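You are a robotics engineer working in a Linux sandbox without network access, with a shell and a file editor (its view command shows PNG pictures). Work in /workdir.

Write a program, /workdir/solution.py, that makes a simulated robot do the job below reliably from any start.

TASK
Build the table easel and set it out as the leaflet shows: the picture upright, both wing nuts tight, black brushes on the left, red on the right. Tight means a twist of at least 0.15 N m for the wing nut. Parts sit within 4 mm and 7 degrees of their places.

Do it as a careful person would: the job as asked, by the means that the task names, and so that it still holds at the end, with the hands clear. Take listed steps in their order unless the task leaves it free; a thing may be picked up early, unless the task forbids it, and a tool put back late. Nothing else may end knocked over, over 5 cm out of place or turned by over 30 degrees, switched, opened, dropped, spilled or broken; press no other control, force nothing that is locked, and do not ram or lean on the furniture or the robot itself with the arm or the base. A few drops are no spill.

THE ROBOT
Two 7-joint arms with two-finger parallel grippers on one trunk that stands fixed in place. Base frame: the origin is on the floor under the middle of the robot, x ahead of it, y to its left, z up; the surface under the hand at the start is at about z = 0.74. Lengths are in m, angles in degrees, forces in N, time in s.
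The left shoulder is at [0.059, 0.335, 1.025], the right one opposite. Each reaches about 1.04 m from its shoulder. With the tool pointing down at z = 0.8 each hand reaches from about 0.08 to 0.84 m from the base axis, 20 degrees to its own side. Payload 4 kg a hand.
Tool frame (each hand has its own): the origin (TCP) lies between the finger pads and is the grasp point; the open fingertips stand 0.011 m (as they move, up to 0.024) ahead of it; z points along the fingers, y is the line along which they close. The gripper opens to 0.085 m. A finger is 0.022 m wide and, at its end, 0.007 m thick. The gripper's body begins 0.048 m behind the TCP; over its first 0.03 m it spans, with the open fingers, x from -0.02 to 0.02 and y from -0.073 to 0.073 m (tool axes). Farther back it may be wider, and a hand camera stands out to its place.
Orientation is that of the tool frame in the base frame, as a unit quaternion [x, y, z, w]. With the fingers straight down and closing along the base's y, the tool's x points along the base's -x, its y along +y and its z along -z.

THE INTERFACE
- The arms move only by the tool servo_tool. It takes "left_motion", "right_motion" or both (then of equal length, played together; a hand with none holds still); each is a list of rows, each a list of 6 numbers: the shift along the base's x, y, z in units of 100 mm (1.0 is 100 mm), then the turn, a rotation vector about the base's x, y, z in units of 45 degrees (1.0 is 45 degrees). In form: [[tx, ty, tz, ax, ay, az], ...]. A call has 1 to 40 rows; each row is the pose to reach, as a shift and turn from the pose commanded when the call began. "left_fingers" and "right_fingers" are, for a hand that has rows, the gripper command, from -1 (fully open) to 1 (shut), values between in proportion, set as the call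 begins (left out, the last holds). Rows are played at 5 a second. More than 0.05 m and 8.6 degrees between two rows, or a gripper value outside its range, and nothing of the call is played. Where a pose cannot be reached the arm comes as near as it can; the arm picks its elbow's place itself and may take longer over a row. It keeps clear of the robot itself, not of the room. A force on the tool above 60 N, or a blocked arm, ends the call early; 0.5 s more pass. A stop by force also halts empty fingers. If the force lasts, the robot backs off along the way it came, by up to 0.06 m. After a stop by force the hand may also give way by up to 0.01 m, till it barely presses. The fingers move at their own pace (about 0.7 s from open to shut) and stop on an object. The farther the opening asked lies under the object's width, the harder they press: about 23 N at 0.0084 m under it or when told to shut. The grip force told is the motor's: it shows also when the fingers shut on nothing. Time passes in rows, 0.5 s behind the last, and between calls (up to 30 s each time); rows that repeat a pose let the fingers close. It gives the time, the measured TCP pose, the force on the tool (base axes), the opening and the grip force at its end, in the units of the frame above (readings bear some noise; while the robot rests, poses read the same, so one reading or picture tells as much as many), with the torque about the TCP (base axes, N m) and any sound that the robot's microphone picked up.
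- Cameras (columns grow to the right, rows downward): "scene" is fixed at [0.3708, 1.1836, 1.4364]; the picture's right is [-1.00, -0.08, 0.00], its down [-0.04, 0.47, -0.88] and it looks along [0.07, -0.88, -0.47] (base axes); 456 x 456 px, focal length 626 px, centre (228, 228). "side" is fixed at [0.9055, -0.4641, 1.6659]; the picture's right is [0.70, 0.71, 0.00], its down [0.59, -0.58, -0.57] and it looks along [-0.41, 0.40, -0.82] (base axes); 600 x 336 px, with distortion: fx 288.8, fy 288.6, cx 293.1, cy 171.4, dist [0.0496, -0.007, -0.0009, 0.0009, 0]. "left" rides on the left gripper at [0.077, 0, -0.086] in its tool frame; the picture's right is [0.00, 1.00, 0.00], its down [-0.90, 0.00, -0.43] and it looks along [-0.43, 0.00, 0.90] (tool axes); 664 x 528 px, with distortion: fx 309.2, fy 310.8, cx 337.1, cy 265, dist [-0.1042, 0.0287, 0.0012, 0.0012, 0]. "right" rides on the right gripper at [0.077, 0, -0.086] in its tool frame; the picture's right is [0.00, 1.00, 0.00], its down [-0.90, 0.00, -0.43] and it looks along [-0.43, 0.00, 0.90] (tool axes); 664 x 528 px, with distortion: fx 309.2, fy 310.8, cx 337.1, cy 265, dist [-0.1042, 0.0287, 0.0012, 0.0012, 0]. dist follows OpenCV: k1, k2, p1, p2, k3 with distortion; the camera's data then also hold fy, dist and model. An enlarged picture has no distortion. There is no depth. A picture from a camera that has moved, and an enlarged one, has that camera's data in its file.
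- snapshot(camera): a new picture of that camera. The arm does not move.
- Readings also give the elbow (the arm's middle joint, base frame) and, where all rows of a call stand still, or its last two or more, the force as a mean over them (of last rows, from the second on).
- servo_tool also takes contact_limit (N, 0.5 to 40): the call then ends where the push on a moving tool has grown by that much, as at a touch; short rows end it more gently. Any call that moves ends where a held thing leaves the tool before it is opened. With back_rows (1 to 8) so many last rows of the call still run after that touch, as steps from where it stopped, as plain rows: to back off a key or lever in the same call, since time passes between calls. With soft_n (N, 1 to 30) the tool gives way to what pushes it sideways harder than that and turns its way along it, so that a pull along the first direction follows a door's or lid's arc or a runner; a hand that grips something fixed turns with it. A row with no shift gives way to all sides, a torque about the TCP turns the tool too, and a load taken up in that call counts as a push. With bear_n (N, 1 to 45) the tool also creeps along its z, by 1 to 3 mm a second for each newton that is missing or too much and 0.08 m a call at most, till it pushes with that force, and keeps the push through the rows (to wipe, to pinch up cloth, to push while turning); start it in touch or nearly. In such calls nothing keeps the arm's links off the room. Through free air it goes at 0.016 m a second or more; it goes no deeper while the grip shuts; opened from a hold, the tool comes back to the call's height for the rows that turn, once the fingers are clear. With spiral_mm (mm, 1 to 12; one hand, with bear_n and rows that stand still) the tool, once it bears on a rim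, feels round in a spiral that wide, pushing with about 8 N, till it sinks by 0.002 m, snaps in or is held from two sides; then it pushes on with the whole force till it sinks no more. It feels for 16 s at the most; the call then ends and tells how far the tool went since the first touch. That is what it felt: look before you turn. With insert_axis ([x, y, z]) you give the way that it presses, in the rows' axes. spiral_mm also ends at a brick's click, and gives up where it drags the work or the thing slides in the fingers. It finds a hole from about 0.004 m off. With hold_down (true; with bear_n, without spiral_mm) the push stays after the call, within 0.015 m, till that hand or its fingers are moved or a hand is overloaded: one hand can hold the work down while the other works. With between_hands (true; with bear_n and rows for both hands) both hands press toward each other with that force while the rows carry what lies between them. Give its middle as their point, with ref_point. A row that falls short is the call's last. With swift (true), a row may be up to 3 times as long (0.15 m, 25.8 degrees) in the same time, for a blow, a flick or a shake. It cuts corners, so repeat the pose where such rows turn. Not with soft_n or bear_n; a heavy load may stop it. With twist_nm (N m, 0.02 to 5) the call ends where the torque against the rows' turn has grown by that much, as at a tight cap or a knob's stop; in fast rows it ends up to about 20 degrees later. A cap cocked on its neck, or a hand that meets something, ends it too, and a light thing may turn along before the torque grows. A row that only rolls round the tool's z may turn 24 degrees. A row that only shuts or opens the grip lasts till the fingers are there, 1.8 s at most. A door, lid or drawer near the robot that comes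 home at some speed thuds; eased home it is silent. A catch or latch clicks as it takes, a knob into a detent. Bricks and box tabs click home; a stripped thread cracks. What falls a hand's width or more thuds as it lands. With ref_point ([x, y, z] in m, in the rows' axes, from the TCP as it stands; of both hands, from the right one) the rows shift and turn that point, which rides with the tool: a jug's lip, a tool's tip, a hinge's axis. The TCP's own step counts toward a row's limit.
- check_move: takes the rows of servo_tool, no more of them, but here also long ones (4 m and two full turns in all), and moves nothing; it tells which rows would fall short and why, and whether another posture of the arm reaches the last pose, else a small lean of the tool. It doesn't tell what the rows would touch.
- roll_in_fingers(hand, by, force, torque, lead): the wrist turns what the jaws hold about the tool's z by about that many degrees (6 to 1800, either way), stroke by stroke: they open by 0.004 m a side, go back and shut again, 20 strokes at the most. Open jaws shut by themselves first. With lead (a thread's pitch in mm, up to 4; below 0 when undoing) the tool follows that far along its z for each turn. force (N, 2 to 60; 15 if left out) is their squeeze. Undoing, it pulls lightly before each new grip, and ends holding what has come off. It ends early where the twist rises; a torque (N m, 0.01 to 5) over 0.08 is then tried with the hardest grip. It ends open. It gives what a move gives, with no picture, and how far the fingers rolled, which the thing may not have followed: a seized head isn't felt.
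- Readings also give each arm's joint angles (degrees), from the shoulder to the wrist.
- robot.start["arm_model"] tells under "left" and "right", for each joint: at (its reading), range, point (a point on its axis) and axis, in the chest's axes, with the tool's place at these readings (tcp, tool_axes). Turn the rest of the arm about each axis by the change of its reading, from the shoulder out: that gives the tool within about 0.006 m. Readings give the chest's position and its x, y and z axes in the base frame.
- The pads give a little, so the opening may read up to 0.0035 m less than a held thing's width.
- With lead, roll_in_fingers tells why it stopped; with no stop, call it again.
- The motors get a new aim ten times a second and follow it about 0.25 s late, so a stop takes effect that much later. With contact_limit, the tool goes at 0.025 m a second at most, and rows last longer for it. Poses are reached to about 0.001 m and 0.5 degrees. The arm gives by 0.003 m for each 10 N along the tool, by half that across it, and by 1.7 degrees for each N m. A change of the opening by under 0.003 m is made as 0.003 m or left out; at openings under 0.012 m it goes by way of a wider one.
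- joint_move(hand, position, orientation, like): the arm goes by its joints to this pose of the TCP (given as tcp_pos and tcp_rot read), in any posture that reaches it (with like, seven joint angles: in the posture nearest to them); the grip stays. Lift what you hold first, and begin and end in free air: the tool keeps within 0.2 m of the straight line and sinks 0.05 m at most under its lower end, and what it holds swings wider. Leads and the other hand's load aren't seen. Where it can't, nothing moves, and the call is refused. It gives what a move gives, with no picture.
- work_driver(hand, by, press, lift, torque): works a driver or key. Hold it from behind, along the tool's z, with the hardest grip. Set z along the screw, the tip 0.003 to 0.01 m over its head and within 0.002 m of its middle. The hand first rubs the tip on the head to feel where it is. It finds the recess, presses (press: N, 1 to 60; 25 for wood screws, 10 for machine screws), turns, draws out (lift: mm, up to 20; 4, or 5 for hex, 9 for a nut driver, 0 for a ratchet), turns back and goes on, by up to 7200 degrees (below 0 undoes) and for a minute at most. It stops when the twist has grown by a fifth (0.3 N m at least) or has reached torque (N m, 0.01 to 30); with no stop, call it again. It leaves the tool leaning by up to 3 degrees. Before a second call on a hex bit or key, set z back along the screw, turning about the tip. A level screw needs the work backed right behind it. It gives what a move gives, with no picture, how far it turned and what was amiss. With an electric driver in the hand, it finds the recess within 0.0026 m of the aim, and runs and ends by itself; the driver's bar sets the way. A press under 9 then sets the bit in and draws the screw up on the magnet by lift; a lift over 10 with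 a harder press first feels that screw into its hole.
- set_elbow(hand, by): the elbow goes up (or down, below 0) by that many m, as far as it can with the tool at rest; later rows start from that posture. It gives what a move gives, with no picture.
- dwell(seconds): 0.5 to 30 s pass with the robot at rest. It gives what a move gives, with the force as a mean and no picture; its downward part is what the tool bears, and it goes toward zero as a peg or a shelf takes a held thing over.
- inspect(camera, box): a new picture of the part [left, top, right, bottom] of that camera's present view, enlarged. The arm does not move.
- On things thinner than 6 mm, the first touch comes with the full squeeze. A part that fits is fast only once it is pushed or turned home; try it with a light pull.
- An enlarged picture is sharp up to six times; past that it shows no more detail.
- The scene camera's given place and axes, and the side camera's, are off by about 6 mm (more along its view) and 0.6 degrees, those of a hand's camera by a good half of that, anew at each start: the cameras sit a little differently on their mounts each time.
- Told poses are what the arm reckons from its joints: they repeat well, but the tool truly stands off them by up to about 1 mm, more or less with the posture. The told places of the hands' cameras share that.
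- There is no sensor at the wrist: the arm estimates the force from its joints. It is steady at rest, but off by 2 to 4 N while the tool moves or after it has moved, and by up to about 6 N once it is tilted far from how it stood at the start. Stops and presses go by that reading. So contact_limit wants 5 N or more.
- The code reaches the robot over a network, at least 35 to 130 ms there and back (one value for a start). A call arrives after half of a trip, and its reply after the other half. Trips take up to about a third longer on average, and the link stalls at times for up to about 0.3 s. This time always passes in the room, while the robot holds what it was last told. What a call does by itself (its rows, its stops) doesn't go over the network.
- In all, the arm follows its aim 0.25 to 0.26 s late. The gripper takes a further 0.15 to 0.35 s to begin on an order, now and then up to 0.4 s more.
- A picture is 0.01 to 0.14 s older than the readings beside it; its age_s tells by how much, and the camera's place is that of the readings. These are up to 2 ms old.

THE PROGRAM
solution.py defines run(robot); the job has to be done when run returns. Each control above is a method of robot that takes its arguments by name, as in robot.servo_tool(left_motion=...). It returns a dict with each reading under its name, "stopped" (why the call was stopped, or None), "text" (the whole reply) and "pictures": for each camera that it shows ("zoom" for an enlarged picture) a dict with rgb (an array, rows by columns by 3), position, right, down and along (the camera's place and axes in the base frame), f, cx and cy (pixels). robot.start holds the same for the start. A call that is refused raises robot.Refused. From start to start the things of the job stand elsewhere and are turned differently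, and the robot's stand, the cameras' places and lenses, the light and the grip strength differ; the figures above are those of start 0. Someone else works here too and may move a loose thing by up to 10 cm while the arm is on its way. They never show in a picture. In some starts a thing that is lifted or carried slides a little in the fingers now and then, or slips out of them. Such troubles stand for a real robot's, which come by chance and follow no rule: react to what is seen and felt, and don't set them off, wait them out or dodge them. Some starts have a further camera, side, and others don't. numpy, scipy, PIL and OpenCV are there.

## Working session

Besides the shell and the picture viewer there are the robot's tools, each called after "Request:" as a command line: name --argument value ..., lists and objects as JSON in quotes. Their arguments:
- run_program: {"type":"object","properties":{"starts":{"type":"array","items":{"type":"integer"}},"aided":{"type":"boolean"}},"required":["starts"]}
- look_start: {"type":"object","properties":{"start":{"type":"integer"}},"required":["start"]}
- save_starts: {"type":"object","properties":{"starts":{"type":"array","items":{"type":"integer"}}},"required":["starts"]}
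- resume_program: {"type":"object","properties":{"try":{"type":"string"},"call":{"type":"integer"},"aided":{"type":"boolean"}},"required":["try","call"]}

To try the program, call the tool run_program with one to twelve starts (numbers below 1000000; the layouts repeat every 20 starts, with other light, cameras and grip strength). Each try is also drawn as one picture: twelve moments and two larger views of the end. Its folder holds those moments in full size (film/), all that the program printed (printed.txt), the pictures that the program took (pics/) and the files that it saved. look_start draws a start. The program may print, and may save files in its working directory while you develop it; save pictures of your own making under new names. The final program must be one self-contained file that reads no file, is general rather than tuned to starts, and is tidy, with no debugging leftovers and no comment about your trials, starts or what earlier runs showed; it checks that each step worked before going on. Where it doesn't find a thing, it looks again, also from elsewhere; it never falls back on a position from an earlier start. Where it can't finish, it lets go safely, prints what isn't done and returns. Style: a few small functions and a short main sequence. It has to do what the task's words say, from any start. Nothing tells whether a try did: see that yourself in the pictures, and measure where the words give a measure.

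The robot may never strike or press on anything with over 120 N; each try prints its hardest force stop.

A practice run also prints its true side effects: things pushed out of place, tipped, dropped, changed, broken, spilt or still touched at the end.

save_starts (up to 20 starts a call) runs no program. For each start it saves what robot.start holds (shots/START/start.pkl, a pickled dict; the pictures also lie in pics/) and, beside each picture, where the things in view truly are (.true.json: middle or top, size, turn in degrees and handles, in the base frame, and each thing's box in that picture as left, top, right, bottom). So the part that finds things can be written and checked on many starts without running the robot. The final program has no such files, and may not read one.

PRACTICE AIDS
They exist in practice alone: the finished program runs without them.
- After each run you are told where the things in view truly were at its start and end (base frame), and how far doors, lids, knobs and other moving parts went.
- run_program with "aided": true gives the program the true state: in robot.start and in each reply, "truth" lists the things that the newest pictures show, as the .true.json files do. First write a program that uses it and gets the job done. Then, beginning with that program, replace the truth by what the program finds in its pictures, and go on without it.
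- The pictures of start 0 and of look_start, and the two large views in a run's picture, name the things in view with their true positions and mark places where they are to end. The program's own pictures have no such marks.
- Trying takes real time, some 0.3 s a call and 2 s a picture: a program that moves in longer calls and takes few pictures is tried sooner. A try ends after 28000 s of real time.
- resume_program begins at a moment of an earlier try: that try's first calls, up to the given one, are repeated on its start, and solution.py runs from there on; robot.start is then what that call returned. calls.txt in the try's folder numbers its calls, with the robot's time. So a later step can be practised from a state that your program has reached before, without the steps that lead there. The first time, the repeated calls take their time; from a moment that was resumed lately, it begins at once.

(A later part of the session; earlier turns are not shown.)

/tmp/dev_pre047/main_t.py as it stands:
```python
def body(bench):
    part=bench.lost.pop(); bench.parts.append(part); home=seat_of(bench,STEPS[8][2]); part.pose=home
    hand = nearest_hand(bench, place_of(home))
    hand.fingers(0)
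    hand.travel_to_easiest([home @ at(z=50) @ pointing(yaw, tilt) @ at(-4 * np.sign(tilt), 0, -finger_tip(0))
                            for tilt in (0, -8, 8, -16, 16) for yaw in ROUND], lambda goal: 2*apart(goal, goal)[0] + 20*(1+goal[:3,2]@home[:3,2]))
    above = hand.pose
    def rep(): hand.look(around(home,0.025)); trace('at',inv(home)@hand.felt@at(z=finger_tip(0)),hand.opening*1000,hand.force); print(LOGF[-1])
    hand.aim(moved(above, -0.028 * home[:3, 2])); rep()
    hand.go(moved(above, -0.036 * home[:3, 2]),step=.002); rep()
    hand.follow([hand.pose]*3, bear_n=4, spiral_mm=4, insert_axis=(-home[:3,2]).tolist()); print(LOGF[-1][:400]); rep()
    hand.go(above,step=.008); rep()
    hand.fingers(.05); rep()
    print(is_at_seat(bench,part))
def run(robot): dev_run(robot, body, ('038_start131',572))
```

```bash
cd /workdir; cat dev/main.py; cat dev/build.sh; cat dev/tools.py; cat dev/offstate.py; cat dev/droptest.py
```

```text
def body(bench):
    try:
        if not bench.parts:
            find_kit(bench); checkpoint(bench,'survey'); bring_within_reach(bench); checkpoint(bench,'near')
        for step in STEPS[:UPTO]:
            do_step(bench, *step)
        UPTO or look_over(bench); print('all done'); trace('ALL DONE')
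    except Trouble as trouble:
        print('Stopped:', trouble, [kind for kind, _, seat in STEPS if not is_done(bench, seat)][:1]); trace('STOPPED', trouble)
    for hand in bench.hands.values():
        stand_clear(hand)
def run(robot): dev_run(robot, body, RESUME)
RESUME=None
UPTO=None
#!/bin/bash
# dev build: sources + tracing harness + the given main
cd /workdir; cat dev/[a-z]_*.py dev/devtail.py ${1:-dev/main.py} > solution.py; python3 -c "import ast;ast.parse(open('solution.py').read())"; python3 -m pyflakes solution.py 2>/dev/null | grep -v "imported but\|redefinition" | head
import sys, pickle, glob, os
for f in sorted(glob.glob('/workdir/dev/[a-z]_*.py')):
    exec(compile(open(f).read(),f,'exec'))
exec(open('/workdir/dev/devtail.py').read())
np.set_printoptions(precision=2, suppress=True, linewidth=200)
def draw(view, items, k=1, img=None):
    im = cv2.resize(np.ascontiguousarray(view.rgb[:,:,::-1]),None,fx=k,fy=k,interpolation=cv2.INTER_CUBIC) if img is None else img
    for shape,pose in items:
        P,T=view.contour(shape,pose)
        for u,v in view.project(carry(pose,P)):
            cv2.circle(im,(int(round(((u+.5)*k-.5)*16)),int(round(((v+.5)*k-.5)*16))),16,(255,0,255),-1,cv2.LINE_AA,4)
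    return im
def sheet(ims, cols, w=None, out='/tmp/a.png'):
    if w: ims=[cv2.resize(i,(w,int(i.shape[0]*w/i.shape[1])),interpolation=cv2.INTER_AREA) for i in ims]
    w=max(i.shape[1] for i in ims); h=max(i.shape[0] for i in ims); rows=(len(ims)+cols-1)//cols
    M=np.zeros((rows*h,cols*w,3),np.uint8)
    for i,im in enumerate(ims): M[(i//cols)*h:(i//cols)*h+im.shape[0],(i%cols)*w:(i%cols)*w+im.shape[1]]=im
    cv2.imwrite(out,M)
def ortho(view, frame, xr, yr, res):
    xs=np.arange(xr[1],xr[0],-res); ys=np.arange(yr[1],yr[0],-res)
    G=np.stack(np.meshgrid(xs,ys,indexing='ij'),-1); G=np.concatenate([G,np.zeros_like(G[...,:1])],-1)*MM
    im=np.ascontiguousarray(view.sample(view.rgb,view.project(carry(frame,G)))[:,:,::-1])
    for x in np.arange(np.ceil(xr[0]/20)*20,xr[1],20):
        r=min(im.shape[0]-1,int((xr[1]-x)/res)); im[r,::4]=(255,255,0); cv2.putText(im,f'{x:.0f}',(0,r),0,.35,(255,0,0))
    for y in np.arange(np.ceil(yr[0]/20)*20,yr[1],20):
        c=min(im.shape[1]-1,int((yr[1]-y)/res)); im[::4,c]=(255,255,0); cv2.putText(im,f'{y:.0f}',(c,10),0,.35,(255,0,0))
    return im
def fit_dims(views, build, par, free, mounts=(), reaches=(5,4,3,2,1.5,1,1,.7,.7), per_view=0.0, quiet=False):
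    """build(par)->[(shape,pose)]; free names; mounts: arrays adjusted in place; per_view: sigma mm of own camera offsets"""
    par=dict(par); base=[v.mount for v in views]; own=np.zeros((len(views),6))
    m0=[m.copy() for m in mounts]
    def setx(x):
        p=dict(par); p.update(zip(free,x[:len(free)])); k=len(free)
        for m in mounts: m[:]=x[k:k+6]; k+=6
        for i,v in enumerate(views): v.mount=base[i]+(x[k+6*i:k+6*i+6] if per_view else 0)
        return p
    x=np.r_[[par[k] for k in free],*mounts,own.ravel() if per_view else []]
    w0=np.r_[[1/20]*len(free),*[[1/4]*3+[1/.5]*3]*len(mounts),([1/per_view]*3+[1/(per_view*.15)]*3)*len(views) if per_view else []]
    x0=x.copy()
    for reach in reaches:
        items=build(setx(x)); M=[]
        for vi,v in enumerate(views):
            for ii,(s,T) in enumerate(items):
                P,D=v.contour(s,T,np.concatenate([NO_BOXES]+[T2@s2.boxes for jj,(s2,T2) in enumerate(items) if jj!=ii])); A=s.contour(carry(inv(T),place_of(v.pose)))[0]; idx=np.array([np.abs(A-p_).sum(1).argmin() for p_ in P],int)
                if len(P)==0: continue
                px,n,sc=v.edge_pixels(T,P,D); off,st=v.find_edges(px,n,np.maximum(reach*sc,2))
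                ok=st>0.05
                M.append((vi,ii,idx[ok],(px+n*off[:,None])[ok],n[ok],sc[ok]))
        def res(x,items=None,only=None,r0=None):
            p=setx(x); items=items or build(p); out=[]
            for j,(vi,ii,idx,q,n,sc) in enumerate(M):
                if only is not None and vi!=only: out.append(r0[j]); continue
                s,T=items[ii]; v=views[vi]
                P=s.contour(carry(inv(T),place_of(v.pose)))[0][idx]
                out.append(((v.project(carry(T,P))-q)*n).sum(1)/sc)
            return out
        R0=res(x); r=np.concatenate(R0); nf=len(free); nm=nf+6*len(mounts)
        J=np.stack([(np.concatenate(res(x+1e-3*np.eye(len(x))[k],None if k<nf else items,(k-nm)//6 if k>=nm else None,R0))-r)/1e-3 for k in range(len(x))],1)
        d=np.zeros(len(x))
        for it in range(12):
            e=r+J@d; c=max(reach*(0.6 if it<4 else .25),.2); w=1/(1+(e/c)**2)**2/0.3**2
            d=np.linalg.solve(J.T@(J*w[:,None])+np.diag(w0**2),-J.T@(w*r)-w0**2*(x-x0))
        x=x+d
    p=setx(x); e=r+J@d
    if not quiet:
        print('n',len(e),'inl',np.mean(abs(e)<.3).round(2),'med',np.median(abs(e)).round(3)); print({k:round(float(p[k]),2) for k in free}); print(*mounts)
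    fit_dims.own=x[nm:].reshape(-1,6)
    for i,v in enumerate(views): v.mount=base[i]
    return p
def tool_of(rd,s):
    T=shift(*rd[s+'_tcp_pos']); T[:3,:3]=Rotation.from_quat(rd[s+'_tcp_rot']).as_matrix(); return T
import json
CAMT=shift(.077,0,-.086)@turn([-19.93,-19.93,88.4])
def from_run(run,n,mount):
    j=json.load(open(f'/workdir/runs/{run}/pics/{n}.json')); j['rgb']=cv2.imread(f'/workdir/runs/{run}/pics/{n}.png')[:,:,::-1]
    return View(j,mount)
def hit(v,px,frame):
    o=carry(inv(frame),place_of(v.pose)); d=v.rays(px)@frame[:3,:3]
    return (o+d*(-o[2]/d[:,2:]))*1000

def draw_boxes(view,boxes,im,k=1,col=(0,255,0)):
    C=corners_of(boxes).reshape(-1,8,3)
    for c in C:
        for a in range(8):
            for b in (1,2,4):
                if a&b: continue
                P=np.linspace(c[a],c[a|b],8)
                if carry(inv(view.pose),P)[:,2].min()<0.01: continue
                cv2.polylines(im,[((view.project(P)+.5)*k).astype(np.int32)],False,col,1,cv2.LINE_AA)
    return im
import types
def load_run(run):
    d=(glob.glob(f'/workdir/runs/{run}') or sorted(glob.glob(f'/workdir/runs/{run}*')))[0]; D=pickle.load(open(d+'/dev.pkl','rb')); D['dir']=d
    return D
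def bench_at(D,st):
    b=Bench(types.SimpleNamespace(start=D['start'])); restore(b,st)
    for s,h in b.hands.items():
        h.opening=st['hands'][s]['opening']; h.joints=st['hands'][s]['joints']; h.told=h.pose@inv(h.bias)
    return b
def view_at(D,n,mount=None):
    l=[l for l in D['looks'] if l['n']==n][0]
    f=sorted(glob.glob(D['dir']+'/pics/*.png'),key=lambda f:int(f.split('/')[-1].split('_')[0]))[-len(D['looks']):][[l['n'] for l in D['looks']].index(n)]; j=json.load(open(f[:-3]+'json')); j['rgb']=cv2.imread(f)[:,:,::-1]
    v=View(j,l['state']['hands'][l['side']]['mount'] if mount is None else mount,l['screens']); v.side=l['side']; v.n=n; v.state=l['state']
    return v
def views_of(D):
    st=D['states'][max(D['states'])] if D['states'] else D['looks'][-1]['state']
    return [view_at(D,l['n'],st['hands'][l['side']]['mount']) for l in D['looks']]
# helper: offline continuation from a saved state
import sys; ARG=sys.argv[1:]; sys.argv=['x','lib']+[a for a in ARG if a=='-v']
exec(open('/workdir/dev/offsim.py').read())
_push=push
def push(b,p): OUT.append('PUSH'); return _push(b,p)
def from_state(run,k):
    global R
    D=load_run(run); R=Fake(int(run.split('start')[1])%20); b=Bench(R); st=dict(D['states'][k]); st['hands']={}; restore(b,st); b.parts+=b.lost; b.lost=[]
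    for h in b.hands.values(): h.park()
    return b
def attempt(b,k,patience=10):
    global OUT,PATIENCE
    OUT=[]; LOG.clear(); t=time.time(); PATIENCE=patience
    try: do_step(b,*STEPS[k]); res='ok'
    except Trouble as e: res='FAIL '+str(e)
    print(res,'cpu %.0f'%(time.time()-t),' '.join(OUT),[str(l[2])[:30] for l in LOG if l[0]=='TROUBLE'][:2],flush=True)
# droptest.py seed0 count [-v] [kind]: a part lies somewhere after a fall; can the step still be done?
import sys; ARG=sys.argv[1:]; sys.argv=['x','lib']+[a for a in ARG if a=='-v']
exec(open('/workdir/dev/offsim.py').read())
_push=push
def push(b,p): OUT.append('PUSH'); return _push(b,p)
ONLY=[a for a in ARG[2:] if a!='-v']
def case(seed):
    global R
    rng=np.random.default_rng(seed); n=int(rng.integers(20)); k=int(rng.integers(len(STEPS)))
    while ONLY and STEPS[k][0] not in ONLY: k=int(rng.integers(len(STEPS)))
    R=Fake(n); b=Bench(R); b.parts,b.clutter=world(n)
    for kind,colour,seat in STEPS[:k]:
        p=[p for p in b.all(kind) if p.seat is None and p.colour==colour][0]; p.pose=seat_of(b,seat); p.seat=seat; p.fast=True
    kind,colour,seat=STEPS[k]; p=[p for p in b.all(kind) if p.seat is None and p.colour==colour][0]; b.parts.remove(p)
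    where=rng.choice([0,0,0,.5,1]); c=p.middle*(1-where)+place_of(b.base.pose@seat)*where; L=FOOTPRINTS[kind][1]
    for t in range(400):
        q=c+rng.normal(0,.03+t*.0002,3); r=int(rng.integers(len(RESTS[kind]))); f=shift(q[0],q[1],TABLE)@rz(rng.uniform(0,360) if L<100 or kind in('upright','brush') else yaw_of(p.pose)+rng.normal(0,20))
        f=bedded(b,f,L) if L>100 else moved(f,(b.floor(q[None])[0]-TABLE)*Z); P=f@RESTS[kind][r]
        if clearance(moved(P,.002*Z)@p.shape.boxes,b.screens())>0: break
    p.pose=p.lay=P; b.add(p); b.clutter=NO_BOXES
    for o in [o for o in b.all(kind) if o is not p and o.seat is None and o.colour==colour]: o.colour='other'
    return b,n,k,p,r,where
if __name__=='x' and ARG and ARG[0]!='lib':
  for seed in range(int(ARG[0]),int(ARG[0])+int(ARG[1])):
    b,n,k,p,r,where=case(seed); OUT=[]; LOG.clear(); t=time.time(); P=p.pose
    for h in b.hands.values(): h.park()
    PATIENCE=10
    try: do_step(b,*STEPS[k]); res='ok'
    except Trouble as e: res='FAIL '+str(e)
    except Exception as e: res='EXC '+repr(e)
    print(seed,'L%d'%n,STEPS[k][0],'rest',r,'w',where,fmt(P),res,'cpu %.0f'%(time.time()-t),' '.join(OUT),[str(l[2])[:30] for l in LOG if l[0]=='TROUBLE'][:2],flush=True)
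```

```bash
cd /workdir; cat dev/b_view.py
```

```text
# ----------------------------------------------------------------------------------------------
# Pictures, and fitting shapes to the edges in them
# ----------------------------------------------------------------------------------------------
BAND = 190          # how many rows of two pictures are matched at a time


class View:
    """A picture with its lens. mount holds the correction of its camera's told pose."""

    def __init__(self, picture, mount, screens=NO_BOXES):
        self.rgb = np.asarray(picture['rgb'])
        self.size = self.rgb.shape[1::-1]
        self.focal = np.array([picture['f'], picture.get('fy', picture['f'])])
        self.centre = np.array([picture['cx'], picture['cy']]) - 0.5
        self.dist = np.array(picture.get('dist', np.zeros(5)), float)
        self.told = shift(*picture['position'])
        axes = np.array([picture[key] for key in ('right', 'down', 'along')], float).T
        self.told[:3, :3] = Rotation.from_matrix(axes).as_matrix()
        self.mount = mount
        self.screens = screens
        self.tone = cv2.GaussianBlur(np.log(self.rgb.astype(np.float32) + 25), (0, 0), 0.8)

    @property
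    def pose(self):
        return self.told @ nudge(self.mount)

    def grey(self):
        """The colour that most of the picture's plain, light surfaces have."""
        colours = self.rgb[::4, ::4].reshape(-1, 3) + 4.0
        plain = (colours.max(axis=1) < 1.3 * colours.min(axis=1)) & (colours.min(axis=1) > 60)
        return np.median(colours[plain] if plain.any() else colours, axis=0)

    def project(self, points):
        """Pixels of points of the base frame; far outside the picture for those behind the camera."""
        local = carry(inv(self.pose), points)
        depth = np.maximum(local[..., 2], 1e-3)
        x, y = np.clip(local[..., 0] / depth, -2, 2), np.clip(local[..., 1] / depth, -2, 2)
        k1, k2, p1, p2, k3 = self.dist
        r2 = x * x + y * y
        gain = 1 + r2 * (k1 + r2 * (k2 + r2 * k3))
        bent = (x * gain + 2 * p1 * x * y + p2 * (r2 + 2 * x * x), y * gain + p1 * (r2 + 2 * y * y) + 2 * p2 * x * y)
        return np.stack(bent, -1) * self.focal + self.centre

    def inside(self, pixels, border=3):
        return np.all((pixels >= border) & (pixels < np.array(self.size) - 1 - border), axis=-1)

    def sample(self, image, pixels):
        """The image's values at an array of pixels of two or three dimensions."""
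        grid = np.asarray(pixels, np.float32)
        grid = grid[None] if grid.ndim == 2 else grid
        values = cv2.remap(image, grid[..., 0], grid[..., 1], cv2.INTER_LINEAR, borderMode=cv2.BORDER_REPLICATE)
        return values[0] if np.ndim(pixels) == 2 else values

    def contour(self, shape, pose, screens=NO_BOXES):
        """The shape's edge points that this view shows: points and tangents in the shape's frame."""
        eye = place_of(self.pose)
        points, tangents, facing = shape.contour(carry(inv(pose), eye))
        world = carry(pose, points)
        index = np.flatnonzero(facing & self.inside(self.project(world)))
        index = index[~hidden(eye, world[index], np.concatenate([pose @ shape.boxes, self.screens, screens]))]
        return points[index], tangents[index]

    def edge_pixels(self, pose, points, tangents):
        """Pixels of edge points, the edges' normals in the picture, and the pixels that a mm makes there."""
        pixels = self.project(carry(pose, points))
        along = unit(self.project(carry(pose, points + 0.2 * MM * tangents)) - pixels)
        scale = self.focal[0] * MM / np.linalg.norm(carry(pose, points) - place_of(self.pose), axis=-1)
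        return pixels, along[..., ::-1] * (1, -1), scale

    def find_edges(self, pixels, normals, reach):
        """Looks along each normal for the edge that is strongest and near: its offset in pixels and its strength."""
        span = int(np.ceil(np.max(reach, initial=2))) + 2
        steps = np.arange(-span, span + 0.1, 0.5)
        line = pixels[:, None] + steps[None, :, None] * normals[:, None]
        along = (normals[:, ::-1] * (1, -1))[:, None]
        profile = sum(self.sample(self.tone, line + k * along) for k in (-1.5, 0, 1.5)) / 3
        slope = np.linalg.norm(profile[:, 4:] - profile[:, :-4], axis=2)
        steps = steps[3:-3]
        left, middle, right = slope[:, :-2], slope[:, 1:-1], slope[:, 2:]
        peak = (middle >= left) & (middle > right) & (np.abs(steps) <= reach[:, None])
        merit = peak * np.minimum(middle, 0.35) * np.exp(-0.5 * (steps / (0.7 * reach[:, None])) ** 2)
        best = np.arange(len(pixels)), merit.argmax(axis=1)
        bend = np.minimum(left[best] - 2 * middle[best] + right[best], -1e-6)
        offset = steps[best[1]] + np.clip(0.25 * (left[best] - right[best]) / bend, -0.5, 0.5)
        return offset, middle[best] * peak[best]

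    def contrast(self, shape, pose, changes, blur, screens=NO_BOXES):
        """How well the picture's edges, give or take blur mm, suit the shape at each pose @ change."""
        points, tangents = self.contour(shape, pose, screens)
        if len(points) < 8:
            return np.zeros(len(changes))
        pick = np.unique(np.linspace(0, len(points) - 1, 160).astype(int))
        ends = np.stack([points[pick], points[pick] + MM * tangents[pick]])
        gap = max(1.0, blur * np.median(self.edge_pixels(pose, points, tangents)[2]))
        scores = []
        for some in np.array_split(pose @ changes, len(changes) // 2000 + 1):
            pixels, ahead = self.project(np.einsum('mij,enj->emni', some[:, :3, :3], ends) + some[:, None, :3, 3])
            across = unit(ahead - pixels)[..., ::-1] * (gap, -gap)
            step = np.linalg.norm(self.sample(self.tone, pixels + across) - self.sample(self.tone, pixels - across), axis=2)
            scores.append((np.minimum(step, 0.45) * self.inside(pixels)).mean(axis=1))
        return np.concatenate(scores) / 0.45


def grid(*ranges):
    """Small poses: every mix of the six ranges (half width, step), as for nudge; None leaves one out."""
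    axes = [np.arange(-r[0], r[0] + 1e-6, r[1]) if r else [0.0] for r in ranges + (None,) * (6 - len(ranges))]
    mixes = np.stack(np.meshgrid(*axes), -1).reshape(-1, 6)
    poses = np.tile(np.eye(4), (len(mixes), 1, 1))
    poses[:, :3, :3] = Rotation.from_rotvec(mixes[:, 3:], degrees=True).as_matrix()
    poses[:, :3, 3] = mixes[:, :3] * MM
    return poses


def candidates(views, shape, pose, changes, blur, screens=NO_BOXES, count=3):
    """The few distinct poses among pose @ changes that suit the views best, each with a score from 0 to 1."""
    scores = np.mean([view.contrast(shape, pose, changes, blur, screens) for view in views], axis=0)
    corners = np.einsum('mij,nj->mni', changes[:, :3], np.c_[corners_of(shape.boxes[:2]), np.ones(8 * len(shape.boxes[:2]))])
    found = []
    while len(found) < count and scores.max() >= 0:
        best = scores.argmax()
        found.append((pose @ changes[best], scores[best]))
        scores[np.linalg.norm(corners - corners[best], axis=2).max(axis=1) < 2.5 * blur * MM] = -1
    return found


def search(views, shape, pose, changes, blur, screens=NO_BOXES):
    return candidates(views, shape, pose, changes, blur, screens, 1)[0]


def edge_errors(view, shape, pose, reach, screens):
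    """How far the picture's edges lie off the shape's, in mm, and how that changes with its pose, the camera's and its size."""
    points, tangents = view.contour(shape, pose, screens)
    if len(points) < 2:
        return np.zeros(0), np.zeros((0, 13)), np.zeros(0), np.zeros(0, bool)
    pixels, normals, scale = view.edge_pixels(pose, points, tangents)
    offset, strength = view.find_edges(pixels, normals, np.maximum(reach * scale, 2))
    steps = [nudge(step) for step in 0.01 * np.eye(6)]
    poses = [pose @ step for step in steps] + [view.pose @ inv(step) @ inv(view.pose) @ pose for step in steps]
    middle, growth = points.mean(axis=0), 1 + 0.01 * MM / np.linalg.norm(points.std(axis=0))
    poses.append(pose @ shift(*middle) @ np.diag([growth, growth, growth, 1]) @ shift(*-middle))
    slopes = np.stack([((view.project(carry(other, points)) - pixels) * normals).sum(axis=1) for other in poses], 1)
    return offset / scale, 100 * slopes / scale[:, None], np.hypot(0.12, 0.3 / scale), strength > 0.05


def refine(views, shape, pose, spread, reaches=(3, 2, 1, 0.7), screens=NO_BOXES, fingers=None):
    """Fits the pose to the views' edges; spread is how far off it may be, in mm and degrees, as for nudge.

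    Given the shape of the fingers in the views, it fits the mount that they share too. Gives the pose and
    the share of the shape's edges that the views bear out."""
    spread = np.maximum(np.r_[spread, np.repeat((3, 0.5), 3) * bool(fingers), 0.2], 1e-3)
    total, support = np.zeros(13), 0.0
    for reach in reaches:
        found = [edge_errors(view, shape, pose @ nudge(total[:6]), reach, screens) for view in views]
        for view in views if fingers else ():
            found.append(edge_errors(view, fingers, view.told @ inv(CAMERA), reach, NO_BOXES))
            found[-1][1][:, [0, 1, 2, 3, 4, 5, 12]] = 0
        errors, slopes, noise, seen = map(np.concatenate, zip(*found))
        if len(errors) < 6:
            return pose, 0.0
        trust = seen / noise ** 2 * min(1, (60 if fingers else 12) * len(views) / len(errors))
        step = np.zeros(13)
        for width in [0.7] * 3 + [0.3] * 5:
            weights = trust / (1 + ((errors - slopes @ step) / np.maximum(width * reach, 1.5 * noise)) ** 2) ** 2
            step = np.linalg.solve(slopes.T @ (slopes * weights[:, None]) + np.diag(spread ** -2),
                                   slopes.T @ (weights * errors) - total / spread ** 2)
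        total[:12] += step[:12]
        if fingers:
            views[0].mount += step[6:12]
        support = np.mean(seen & (np.abs(errors - slopes @ step) < 0.25 + 1.5 * noise))
    return pose @ nudge(total[:6]), support


def backing(views, shape, pose, rival, screens):
    """The share of the shape's edges that the views bear out, among those that a rival pose would have elsewhere."""
    errors, slopes, noise, seen = map(np.concatenate, zip(*[edge_errors(view, shape, pose, 0.7, screens) for view in views]))
    change = inv(pose) @ rival
    telling = np.abs(slopes[:, :6] @ np.r_[place_of(change) / MM, turn_of(change)]) > 1
    return (seen & (np.abs(errors) < 0.25 + 1.5 * noise))[telling].sum() / max(telling.sum(), 10)


def relocate(views, shape, pose, spread, changes, screens=NO_BOXES):
    """Like refine, but it also tries whether the shape has made one of the changes."""
    best, support = refine(views, shape, pose, spread, screens=screens)
    for guess, _ in candidates(views, shape, pose, changes, 1.2, screens) if support < 0.97 else ():
        other, better = refine(views, shape, guess, spread, (2, 1, 0.7), screens)
        if better > support and backing(views, shape, other, best, screens) > backing(views, shape, best, other, screens) + 0.25:
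            best, support = other, better
    return best, support


def stereo(top, first, second, third):
    """The points that two views from a small step apart show sharply and that a third bears out, in a band from top down.

    Gives rows of place, and colour over the table's grey."""
    way = carry(inv(first.pose), place_of(second.pose))
    down = unit(np.cross(Z, way))
    pixels = np.stack(np.meshgrid(np.arange(-380, 380), np.arange(top - 24, top + BAND + 24), [300]), -1)[:, :, 0]
    rays = pixels / 300 @ np.array([unit(way), down, np.cross(unit(way), down)]) @ first.pose[:3, :3].T
    spots = [view.project(place_of(view.pose) + rays) for view in (first, second)]
    tones = [view.sample(view.tone, spot) for view, spot in zip((first, second), spots)]
    matcher = cv2.StereoSGBM_create(0, 80, 5, 600, 2400, 1, 31, 15, 80, 1, cv2.STEREO_SGBM_MODE_HH)
    shifts = matcher.compute(*[np.clip((tone - 3.2) * 104, 0, 255).astype(np.uint8) for tone in tones]) / 16
    points = place_of(first.pose) + rays * 300 * np.linalg.norm(way) / np.maximum(shifts, 1)[..., None]
    grain, misfit = (cv2.blur(np.abs(tones[0] - other).max(axis=2), (5, 5))
                     for other in (np.roll(tones[0], 2, axis=1), third.sample(third.tone, third.project(points))))
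    sure = (shifts > 8) & (cv2.morphologyEx(shifts, cv2.MORPH_GRADIENT, np.ones((5, 5))) < 1.2) & first.inside(spots[0], 6)
    sure &= (grain > 0.06) & (misfit < 0.7 * grain + 0.02) & (pixels[..., 1] >= top) & (pixels[..., 1] < top + BAND)
    if not sure.any():
        return np.zeros((0, 6))
    points, colours = points[sure], (first.sample(first.rgb, spots[0])[sure] + 4.0) / first.grey
    return np.c_[points, colours][second.inside(second.project(points), 6) & (distance_to(first.screens, points) > 0.04)]
```

```bash
cd /workdir; cat dev/devtail.py; cat dev/main_t.py
```

```text
import pickle, time, re, sys
np.set_printoptions(precision=2, suppress=True, linewidth=200)
def fmt(v):
    if isinstance(v, np.ndarray) and v.shape == (4, 4):
        return '<%s|%s>' % (' '.join('%.1f' % x for x in v[:3, 3] * 1000), ' '.join('%.1f' % x for x in turn_of(v)))
    if isinstance(v, (float, np.floating)): return '%.3g' % v
    return str(v)
class Spy:
    def __init__(self, robot):
        self.r = robot; self.n = 0; self.t = robot.start.get('time', 0); self.views = []
        self.start = robot.start; self.Refused = robot.Refused; self.last = robot.start
    def odd(self, name, text):
        text = text.replace('the force on the tool changed by as much as was asked', 'TOUCH').replace("; the commanded pose now lies on the row's line, as far along as the tool got", '')
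        trace('  *', name, text[:400])
    def __getattr__(self, name):
        def call(**kw):
            r = getattr(self.r, name)(**kw); self.n += 1; self.t = r.get('time', self.t)
            if 'time' in r: self.last = r
            if self.n > 2700 or time.time() - T0 > 9000: raise RuntimeError('dev guard')
            odd = [l for l in r.get('text', '').split('\n') if l.strip() and not re.match(r'(time|left_|right_|chest|head pan|picture|Picture|\w+ joints allow)', l.strip())]
            if odd and name not in ('snapshot', 'inspect'): self.odd(name, ' / '.join(odd))
            return r
        return call
SPY = None
T0 = time.time()
LOGF = []
STIFF = []
def trace(*a):
    LOGF.append('[%d %.0fs] ' % (SPY.n if SPY else 0, SPY.t if SPY else 0) + ' '.join(fmt(v) for v in a))
    if not SPY: print(LOGF[-1])
SLIM = {}
def slim(a):
    if a.ndim not in SLIM or abs(len(SLIM[a.ndim]) - len(a)) > 0.05 * len(a): SLIM[a.ndim] = np.float16(a) if a.ndim == 1 else np.float32(a)
    return SLIM[a.ndim]
def state_of(bench, full=False):
    return dict(lost=[{k: v for k, v in vars(p).items() if k != 'shape'} for p in bench.lost], parts=[{k: v for k, v in vars(p).items() if k != 'shape'} for p in bench.parts], clutter=bench.clutter, strays=slim(bench.strays) if full else None, gaps=slim(bench.gaps) if full else None,
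                hands={s: dict(mount=h.mount.copy(), bias=h.bias, pose=h.pose, hold=h.hold, taken=h.taken, width=h.width, opening=h.opening, joints=h.joints,
                               load=bench.parts.index(h.load) if h.load else None) for s, h in bench.hands.items()})
def restore(bench, st):
    bench.parts = []
    for d in st['parts']:
        p = Part(d['kind'], d['pose']); vars(p).update(d); bench.parts.append(p); p.pose = p.pose.copy(); p.pose[:3, :3] = Rotation.from_matrix(p.pose[:3, :3]).as_matrix()
    bench.clutter = st['clutter']; bench.lost = []
    for d in st.get('lost', []):
        p = Part(d['kind'], d['pose']); vars(p).update(d); bench.lost.append(p)
    for p, d in zip(bench.parts, st['parts']):
        if 'fast' not in d: p.fast = p.seat is not None
    if st.get('strays') is not None: bench.strays = st['strays'].astype(float); bench.gaps = st['gaps'] if 'gaps' in st else bench.distances(bench.strays)
    for s, d in st['hands'].items():
        h = bench.hands[s]; h.mount[:] = d['mount']; h.bias, h.pose, h.hold = d['bias'], d['pose'], d['hold']
        h.taken = d.get('taken'); h.width = d.get('width', 0)
        h.load = bench.parts[d['load']] if d['load'] is not None else None
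STATES = {}
LOOKS = []
_look = Hand.look
def look(self, *a, **k):
    v = _look(self, *a, **k)
    LOOKS.append(dict(n=SPY.n, side=self.side, screens=v.screens, state=state_of(self.bench)))
    return v
Hand.look = look
def checkpoint(bench, name):
    STATES[SPY.n] = state_of(bench, True); trace('=== checkpoint', name)
def dev_run(robot, body, resume=None):
    global SPY
    SPY = Spy(robot)
    if resume:
        old = pickle.load(open('/workdir/runs/%s/dev.pkl' % resume[0], 'rb'))
        SPY.start = {**old['start'], **{k: v for k, v in robot.start.items() if k != 'pictures'}}
        SPY.start['pictures'] = old['start']['pictures']; SPY.start['arm_model'] = old['start']['arm_model']; SPY.n = resume[1]
        STATES.update({k: v for k, v in old['states'].items() if k <= resume[1]})
    t0 = time.time()
    try:
        bench = Bench(SPY)
        if resume: restore(bench, old['states'][resume[-1]]); STATES[resume[1]] = old['states'][resume[-1]]
        body(bench)
    except Exception:
        import traceback; e = traceback.format_exc(); trace('EXC', ' < '.join(re.findall(r'line (\d+, in \w+)', e)[::-1][:6]), e.strip().split('\n')[-1]); print(LOGF[-1][-300:])
    trace('real', time.time() - t0, 'cpu', time.process_time()); print(LOGF[-1])
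    open('log.txt', 'w').write('\n'.join(LOGF) + '\n')
    pickle.dump(dict(start=SPY.start, states=STATES, looks=LOOKS, stiff=STIFF), open('dev.pkl', 'wb'))
def body(bench):
    try:
        w=[p for p in bench.all('washer') if p.seat is None][0]; hand=bench.hands['right']
        spot=shift(0.395,-0.21,TABLE)
        _,hand,grip,goal=plan(bench,w,lambda grip:[Goal(spot@s@at(z=4),turned=spot@s) for s in SPINS if grip in HANDLING["washer"].grips])
        take(hand,w,grip,placing(goal,grip)); set_down(hand,goal)
        real=hand.fingers
        for tilt in (45,30,58,15):
          for rep in range(6):
            slow=rep%2
            if see_lying(bench,w,hand.look(around(w.pose,.03)))<.8: bench.parts.remove(w); refind(bench,w,None)
            w.pose=w.lay=shift(*w.pose[:2,3],TABLE); w.failed=[]
            if rep==0:
                G=[Grip(at(z=1)@rz(y),t,18,.5,0,10,grounded=True) for y in range(0,360,30) for t in (tilt,-tilt)]
                C=[crowding(taking(w,g)[:2],g.open,bench.things(w))+hand.chain.effort(taking(w,g),hand.joints) for g in G]; g=G[np.argmin(C)]
                if not np.isfinite(min(C)): print(tilt,'none'); break
            def f(o):
                if o==0 and slow:
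                    for s in (22,18.5,15): real(s*MM)
                    print('  at',round(hand.opening*1000,1),end=' ')
                real(o)
            hand.fingers=f; p0=w.pose; n=len(LOGF)
            try:
                grasp(hand,w,g,[]); down=hand.pose; hand.go(moved(down,.02*Z),step=.008); o=hand.opening; see_held(hand); r='OK %.1f %s'%(o*1000,fmt(inv(g.pose@hand.hold)))
                hand.go(moved(down,1.5*MM*Z),step=.004); hand.let_go(); w.pose=p0
            except Trouble as e: r='miss '+str(e)[:20]; hand.load=None; w.pose=p0
            hand.back_off(.05); print(tilt,slow,r,'|',[l.split('floor')[1][:22] for l in LOGF[n:] if '] floor' in l],'SPIKE'*any('passed its limit' in l for l in LOGF[n:]))
    except Trouble as trouble:
        print('Stopped:', trouble); trace('STOPPED', trouble)
def run(robot): dev_run(robot, body, RESUME)
RESUME=('043_start142',602)
```

```bash
cd /workdir; cat dev/e_hand.py
```

```text
# ----------------------------------------------------------------------------------------------
# The hands and what stands around them
# ----------------------------------------------------------------------------------------------
ROOM = 0.018        # the least gap to things on a way through the air
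SLIDE = 0.015       # and that much more under a load, which may slide in the fingers
LOOK_LEANS = (10, 25, -10, 40)      # how the wrist may lean toward the shoulder for a look, the best first


class Trouble(Exception):
    """A step did not work."""


class Lost(Trouble):
    """A part is not where it was thought to be."""

    def __init__(self, part):
        super().__init__(f'the {part.kind} is not where it was')
        self.part = part


class Missing(Trouble):
    """A part is not to be had."""


class Cramped(Trouble):
    """An arm finds no clear way."""


class Part:
    def __init__(self, kind, pose):
        self.kind, self.pose, self.shape = kind, pose, SHAPES[kind]
        self.seat = None        # once it is built in, its place in the base's frame
        self.fast = False       # whether it has been checked there
        self.lay = pose         # where it was last at rest
        self.colour = None
        self.failed = []        # grips that did not work on it

    @property
    def middle(self):
        corners = corners_of(self.shape.boxes)
        return carry(self.pose, (corners.min(axis=0) + corners.max(axis=0)) / 2)

    @property
    def boxes(self):
        return self.pose @ self.shape.boxes


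class Bench:
    """All that is known of the table."""

    def __init__(self, robot):
        self.parts, self.lost = [], []
        self.finds = []                     # the kinds and places of what searches have turned up
        self.strays = np.zeros((0, 6))      # points in the scans, with their colours, that no part accounts for
        self.gaps = np.zeros(0)             # how near to each of them a part has been
        self.clutter = NO_BOXES
        self.table = Shape().solid((0, -1000, 640), (1300, 1000, 740)).boxes
        self.hands = {side: Hand(robot, side, self) for side in SIDES}

    def add(self, part):
        self.parts.append(part)
        self.note(self.strays, self.gaps)

    def all(self, kind):
        return [part for part in self.parts if part.kind == kind]

    @property
    def base(self):
        return self.all('base')[0]

    def seated(self, seat):
        return next((part for part in self.parts if np.array_equal(part.seat, seat)), None)

    @property
    def built(self):
        """The base, the uprights on it, and then the other parts that are in their seats."""
        seated = [part for part in self.parts if part.seat is not None]
        return [self.base] + sorted(seated, key=lambda part: part.kind != 'upright')

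    def screens(self, *but):
        """The boxes of the parts that are at rest, which may hide things from a camera."""
        but += tuple(hand.load for hand in self.hands.values())
        return np.concatenate([NO_BOXES] + [part.boxes for part in self.parts if part not in but])

    def things(self, *but):
        return np.concatenate([self.screens(*but), self.table, self.clutter])

    def obstacles(self, hand):
        return np.concatenate([self.things(), hand.other.boxes()])

    def floor(self, points, *but):
        """The height of whatever would bear a thing laid down at each of the points."""
        heights = np.full(len(points), TABLE)
        for box in self.screens(*but):
            top = box[2, 3] + np.abs(box[2, :3]).max()
            if top < TABLE + 0.065:
                heights[(distance_to([box], np.c_[points[:, :2], np.full(len(points), box[2, 3])]) < MM) & (heights < top)] = top
        return heights

    def distances(self, points):
        """How far each point lies from the nearest part, the trays' bare floors aside."""
        return distance_to([box for part in self.parts for box in part.boxes[part.kind in PACKED:]], points[:, :3])

    def note(self, points, gaps=np.inf):
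        """Keeps the points that no part accounts for, and makes columns to keep clear of where they crowd."""
        gaps = np.minimum(gaps, self.distances(points))
        self.strays, self.gaps, points = points[gaps > 0.005], gaps[gaps > 0.005], points[gaps > 0.025]
        if self.parts:
            points = points[distance_to([self.base.boxes[0] @ np.diag([1, 1, 30, 1])], points[:, :3]) > 0.01]
        voxels, counts = np.unique(np.floor((points[:, :3] - TABLE * Z) / 0.015), axis=0, return_counts=True)
        heights = {(x, y): z for x, y, z in voxels[counts > 30] if z > 0}
        self.clutter = np.array([at(15 * x + 7.5, 15 * y + 7.5, TABLE / MM) @ np.diag([0.0075, 0.0075, 0.015 * (z + 1), 1])
                                 for (x, y), z in heights.items()]).reshape(-1, 4, 4)

    def tops(self, *but):
        """Points on the things that are tall enough to be in a forearm's way."""
        corners = corners_of(self.things(*but))
        return np.unique(np.round(corners[corners[:, 2] > TABLE + 0.15] / 0.03), axis=0) * 0.03


class Hand:
    """One arm with its gripper and camera. pose is where the tool is meant to be, felt where it reads."""

    def __init__(self, robot, side, bench):
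        self.robot, self.side, self.bench = robot, side, bench
        self.chain = Chain(robot.start, side)
        self.mount, self.bias = np.zeros(6), np.eye(4)
        self.lens = View(robot.start['pictures'][side], self.mount)
        self.load = None                        # the part in the fingers
        self.hold = self.taken = None           # its pose in the tool's frame: now, and as it was taken
        self.width = 0.0                        # the opening as it was taken
        self.blind = False                      # whether it has turned in the fingers, so that its pose is unknown
        self.misses = 0                         # how often the hand has failed to put it in; on the way, a quarter each
        self.bearable = BEARABLE
        self.read(robot.start)
        self.pose = self.felt

    @property
    def other(self):
        return self.bench.hands['left' if self.side == 'right' else 'right']

    @property
    def felt(self):
        return self.told @ self.bias

    def boxes(self):
        """The gripper in the base frame."""
        return self.felt @ gripper_boxes(round(self.opening, 3))

    def read(self, reply):
        self.told = shift(*reply[self.side + '_tcp_pos'])
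        self.told[:3, :3] = Rotation.from_quat(reply[self.side + '_tcp_rot']).as_matrix()
        self.joints = np.array(reply[self.side + '_joint angles'], float)
        self.force = np.array(reply[self.side + '_ft_force'], float)
        self.torque = np.array(reply[self.side + '_ft_torque'], float)
        self.opening = reply[self.side + '_opening']
        if self.load:
            self.load.pose = self.felt @ self.hold
            if self.opening < self.width - 3.5 * MM or 'left the tool' in (reply['stopped'] or ''):
                self.feel_for_load()

    def feel_for_load(self):
        """Finds out whether the load has slipped out of the fingers or has only turned in them."""
        part, self.load = self.load, None
        self.read(self.robot.dwell(seconds=1.5))
        self.pose = self.felt
        if self.opening < 1.2 * MM:
            raise Lost(part)
        self.catch(part, self.hold, self.width * (not self.blind))

    def has_rolled(self, part, width):
        """Tells whether the part is a nut that has rolled from between its wing tips onto its barrel."""
        return part.kind == 'nut' and width > 30 * MM and abs(self.opening - 13.7 * MM) < MM

    def catch(self, part, hold, width):
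        """Keeps a part that was pinched at that width and has turned in the fingers, and calls for a new plan."""
        if self.has_rolled(part, width):
            self.pick_up(part, hold @ rz(np.degrees(np.arctan2(hold[1, 1], hold[1, 0]))), blind=False)
        else:
            self.pick_up(part, hold, blind=True)
        raise Trouble(f'the {part.kind} has turned in the fingers')

    def pick_up(self, part, hold, blind):
        self.load, self.hold, self.taken, self.width, self.blind, self.misses = part, hold, hold, self.opening, blind, 0

    @property
    def grip(self):
        """The grip that the hand has on its load."""
        return types.SimpleNamespace(pose=inv(self.hold), width=self.width, open=self.width + 9 * MM, blind=self.blind)

    def let_go(self):
        self.load = None
        self.fingers(self.width + 9 * MM)

    def back_off(self, distance):
        """Draws the fingers back along themselves."""
        start = self.felt if apart(self.pose, self.felt)[0] > 3 * MM else self.pose
        clear = start @ shift(z=-0.015)
        self.follow(line(start, clear, 0.005) + line(clear, start @ shift(z=-distance), 0.015))
        self.pose = self.felt

    def follow(self, poses, **options):
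        """Plays one row for each pose. Gives the reason if it was stopped."""
        for first in range(0, len(poses), 40):
            some = poses[first:first + 40]
            rows = [[*(place_of(pose) - place_of(self.pose)) * 10, *turn_of(pose @ inv(self.pose)) / 45] for pose in some]
            try:
                reply = self.robot.servo_tool(**{self.side + '_motion': np.round(rows, 6).tolist()}, **options)
            except self.robot.Refused as refusal:
                raise Trouble(str(refusal)) from refusal
            self.read(reply)
            astray = reply['stopped'] or 'bear_n' in options or 'soft_n' in options
            self.pose = self.felt if astray else some[-1]
            if reply['stopped']:
                return reply['stopped']
        return None

    def go(self, *poses, step=0.025, **options):
        return self.follow(path_through([self.pose, *poses], step)[1:] + [poses[-1]], **options)

    def aim(self, pose):
        """Goes to a pose nearby, and then makes up for what the arm is off by."""
        for _ in range(3):
            self.go(pose, step=0.004)
            if apart(self.felt, pose)[0] < 0.6 * MM:
                break
            self.settle()

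    def creep(self, pose, way, step, limit):
        """Goes along the way to the pose, unless it is held up twice on end by limit N. Gives the way that is left."""
        left, stalls = (place_of(pose) - place_of(self.felt)) @ way, 0
        for _ in range(12):
            stop = self.go(moved(pose, -max(left - 1.5 * MM, 0) * way), pose, step=step, contact_limit=limit)
            before, left = left, (place_of(pose) - place_of(self.felt)) @ way
            stalls = stalls + 1 if left > before - 1.2 * MM else 0
            trace('  creep', left * 1000, stop and 'stop', self.force)
            if not stop or left < 1.2 * MM or stalls > 1:
                break
        return left

    def fingers(self, opening):
        command = float(np.clip(1 - 2 * opening / FULL_OPENING, -1, 1))
        self.follow([self.pose], **{self.side + '_fingers': command})

    def look(self, points=None):
        """A new picture from this hand's camera, enlarged about the points if they fill little of it."""
        box = None
        if points is not None:
            self.lens.told = self.felt @ CAMERA
            pixels = self.lens.project(points)
            middle, half = (pixels.max(axis=0) + pixels.min(axis=0)) / 2, np.ptp(pixels, axis=0) / 2 + 12
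            half = np.array(self.lens.size) / 2 * max(0.2, *(2 * half / self.lens.size))
            if half[0] < 0.4 * self.lens.size[0]:
                middle = np.clip(middle, half, self.lens.size - half)
                box = [int(value) for value in (*middle - half, *middle + half)]
        if box:
            picture = self.robot.inspect(camera=self.side, box=box)['pictures']['zoom']
        else:
            picture = self.robot.snapshot(camera=self.side)['pictures'][self.side]
        view = View(picture, self.mount)
        self.bias = inv(self.told) @ view.told @ inv(CAMERA)
        self.settle()
        view.screens = np.concatenate([self.boxes()[:11], self.other.boxes()])
        if self.load:
            self.load.pose = self.felt @ self.hold
        return view

    def look_past_load(self, points=None):
        """Like look, for fitting other things than the load."""
        view = self.look(points)
        if self.load:
            view.screens = np.concatenate([view.screens, self.load.boxes])
        return view

    def settle(self):
        """With the tool in free air, brings the pose that it is meant to have nearer to the one that it has."""
        distance, angle = apart(self.pose, self.felt)
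        self.pose = self.felt if distance > 2 * MM or angle > 0.8 else line(self.pose, self.felt, distance / 3.5 + 1e-9)[0]

    def travel(self, goal, then=(), short=False):
        """Takes the tool to the goal by a clear way, in a posture that lets it go on through the poses in then.

        With short it stays in free air, before the last straight piece."""
        for ahead in (None, 0.42, 0.55):
            if ahead:
                self.rise_to(ahead, 0.25 * SIDES[self.side], 1.12)
            route = self.best_route(goal, then)
            if route:
                return self.drive(*route[:2], route[2][:1] if short else route[2])
        raise Cramped('there is no clear way for the arm')

    def drive(self, leave, posture, arrive):
        """Servoes through some poses, swings to the posture if there is one, and servoes through the others."""
        if posture is None:
            stop = self.follow(leave + arrive + arrive[-1:])
        else:
            stop = self.follow(leave) or self.swing(posture) or self.go(arrive[0]) or self.follow(arrive[1:] + arrive[-1:])
        if stop or apart(self.felt, arrive[-1])[0] > max(6 * MM, self.gap_finder()(self.felt) * 2):
            self.pose = self.felt
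            trace('short', arrive[-1], self.felt, self.joints, posture)
            raise Trouble(stop or 'the arm fell short')
        self.settle()

    def best_route(self, goal, then=()):
        """The first route that is about as good as can be, else the best of them, else None."""
        self.mind_surroundings()
        wanted = self.chain.postures_for([goal, *then], self.joints)
        if not wanted:
            raise Trouble('the arm cannot reach there')
        best = np.inf, None
        for cost, route in itertools.islice(self.routes(goal, then, wanted), 60):
            best = min(best, (cost, route), key=lambda option: option[0])
            if best[0] < wanted[0][0] + 0.6:
                break
        return best[1]

    def routes(self, goal, then, wanted):
        """Clear routes to the goal with their costs, the shortest first."""
        chain, gap = self.chain, self.gap_finder(SLIDE)
        limit = max(self.bearable, chain.strain(self.joints[None])[0] + 1)
        onward = path_through([goal, *then], 0.1, 20)
        outs = [(out, *chain.track(self.joints, line(self.pose, out, 0.03), limit)) for out in self.ways_out(self.pose)]
        pairs = itertools.product([out[:2] for out in outs if np.isfinite(out[2][0])], self.ways_out(goal))
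        for (out, start), back in sorted(pairs, key=lambda pair: length_of([self.pose, pair[0][0], pair[1], goal])):
            leave = [] if out is self.pose else line(self.pose, out, 0.02) + [out]
            arrive = [back] if back is goal else [back] + line(back, goal, 0.02)
            if all(gap(pose) > ROOM for pose in line(out, back, 0.015, 4)):
                end, strain = chain.track(start, line(out, back, 0.04) + arrive, limit)
                cost = 0.02 * strain[0] + chain.track(end, onward)[1][0]
                yield cost, (leave + line(out, back, 0.04), None, arrive)
            for cost, posture in wanted:
                end, strain = chain.track(posture, line(goal, back, 0.03))
                postures = np.linspace(start[0], end[0], int(np.abs(end - start).max() / 2) + 2)
                worst = max(strain[0], *chain.strain(postures))
                if worst < limit and all(gap(pose) > ROOM for pose in chain.forward(postures)[0]):
                    yield cost + 0.02 * strain[0] + 0.3, (leave, end[0], arrive)

    def mind_surroundings(self):
        self.chain.avoid = np.concatenate([self.other.chain.column, self.other.chain.limbs(self.other.joints)[0]])
        self.chain.tops = self.bench.tops()

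    def gap_finder(self, slid=0.0):
        """A function that tells how near to things the gripper and its load, if it slid down, come with the tool at a pose."""
        gripper, obstacles = gripper_boxes(round(self.opening, 3)), self.bench.obstacles(self)
        load = self.hold @ self.load.shape.boxes if self.load else NO_BOXES
        return lambda pose: clearance(np.concatenate([pose @ gripper, pose @ load, moved(pose, -slid * Z) @ load]),
                                      obstacles, ROOM + MM)

    def ways_out(self, pose):
        """Poses in free air that the tool gets to in a straight line without coming nearer to anything."""
        gap, air = self.gap_finder(), self.gap_finder(SLIDE)
        least, found = min(gap(pose) - 1.5 * MM, 0.011), [pose] * bool(air(pose) > ROOM)
        usual = [Z, Z - X, Z - 0.2 * X, Z - pose[:3, 2], -pose[:3, 2], Z + 0.3 * Y, Z - 0.3 * Y]
        slanting = [aside * rz(yaw)[:3, 0] - pose[:3, 2] for aside in (0.2, 0.45) for yaw in range(0, 360, 45)]
        for index, way in enumerate(unit(usual + slanting)):
            for step in range(1, 27) if index < len(usual) or len(found) < 3 else ():
                out = moved(pose, 0.01 * step * way)
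                if gap(out) < least:
                    break
                if step in (4, 8, 15, 26) and air(out) > ROOM and all(apart(out, other)[0] > 0.035 for other in found):
                    found.append(out)
        return found

    def swing(self, posture):
        """Moves the joints straight to the posture, a piece at a time. Of a piece that is refused, it servoes half."""
        for step in np.linspace(self.joints, posture, int(np.abs(posture - self.joints).max() / 50) + 2)[1:]:
            poses = self.chain.forward(np.linspace(self.joints, step, 7))[0]
            try:
                reply = self.robot.joint_move(hand=self.side, position=place_of(poses[-1]).tolist(), like=step.tolist(),
                                              orientation=Rotation.from_matrix(poses[-1][:3, :3]).as_quat().tolist())
            except self.robot.Refused as refusal:
                trace('refused', refusal, self.joints, step)
                return self.go(*poses[1:4]) or str(refusal)
            self.read(reply)
            self.pose = self.felt
            if reply['stopped']:
                return reply['stopped']
        return None

    def travel_to_easiest(self, goals, flaw=lambda goal: 0):
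        """Goes to one of the goals; the earlier ones in the list are the better."""
        self.mind_surroundings()
        gap = self.gap_finder(SLIDE)
        goals = [goal for goal in goals if gap(goal) > ROOM]
        costs = [self.chain.effort([goal], self.joints) + 0.03 * rank + 3 * flaw(goal) for rank, goal in enumerate(goals)]
        for rank in np.argsort(costs)[:min(5, np.isfinite(costs).sum())]:
            route = self.best_route(goals[rank])
            if route:
                return self.drive(*route)
        raise Cramped('there is no room for the hand')

    @property
    def yaw(self):
        return yaw_of(self.pose @ ry(180))

    def lookouts(self, target, distance, yaws, leans, bearings):
        """Poses that look at the target from that distance. The wrist leans toward the shoulder, or at a bearing to it."""
        axis = unit(np.cross(Z, self.chain.points[1] - target))
        eye = place_of(CAMERA) + distance * unit((-0.26, 0, 0.97))
        return [shift(*target) @ turn(carry(rz(bearing), axis) * lean) @ pointing(yaw, 0) @ shift(*-eye)
                for bearing in bearings for lean in leans for yaw in yaws]

    def go_and_look(self, target, distance, yaws=None, leans=LOOK_LEANS, points=None, unlike=None):
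        """A view of the target from about that distance, unlike another view; if need be from aside or from farther off."""
        yaws = self.yaw + np.array([0, 35, -35, 80, -80, 180]) if yaws is None else yaws
        things, spot = self.bench.screens(), around(shift(*target + 0.015 * Z), 0.012)

        def covered(goal):
            return hidden(place_of(goal @ CAMERA), spot, things).mean()

        low = target[2] < TABLE + 0.028
        for farther, bearings, most in ((0, [0], 0.5 if low else 1), (0.04, [0, 45, -45, 85, -85], 0.5), (0.11, [0, 60, -60], 0.5),
                                        (0, [0], 1), (0.11, [0], 1)):
            goals = [goal for goal in self.lookouts(target, distance + farther, yaws, leans, bearings) if covered(goal) <= most
                     and not (unlike and apart(goal @ CAMERA, unlike.pose)[0] < 0.35 * distance)]
            with contextlib.suppress(Cramped):
                self.travel_to_easiest(goals, covered)
                return self.look_past_load(points)
        raise Cramped('there is no room for a look')

    def scan(self):
        """Three views, each a small step from the first."""
        camera, views = self.pose @ CAMERA, [self.look()]
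        for step in (shift(x=0.04), shift(y=0.04)):
            self.travel(camera @ step @ inv(CAMERA))
            views.append(self.look())
        return views

    def rise_to(self, x, y, z):
        """Goes to that place, pointing down."""
        self.travel_to_easiest([shift(x, y, z) @ pointing(self.yaw + more, 0) for more in (0, 25, -25, 60, -60)])

    def park(self):
        """Takes the hand out of the other's way."""
        place = np.array([0.38, 0.45 * SIDES[self.side], 1.1])
        if np.linalg.norm(place_of(self.pose) - place) > 0.03:
            self.rise_to(*place)
```

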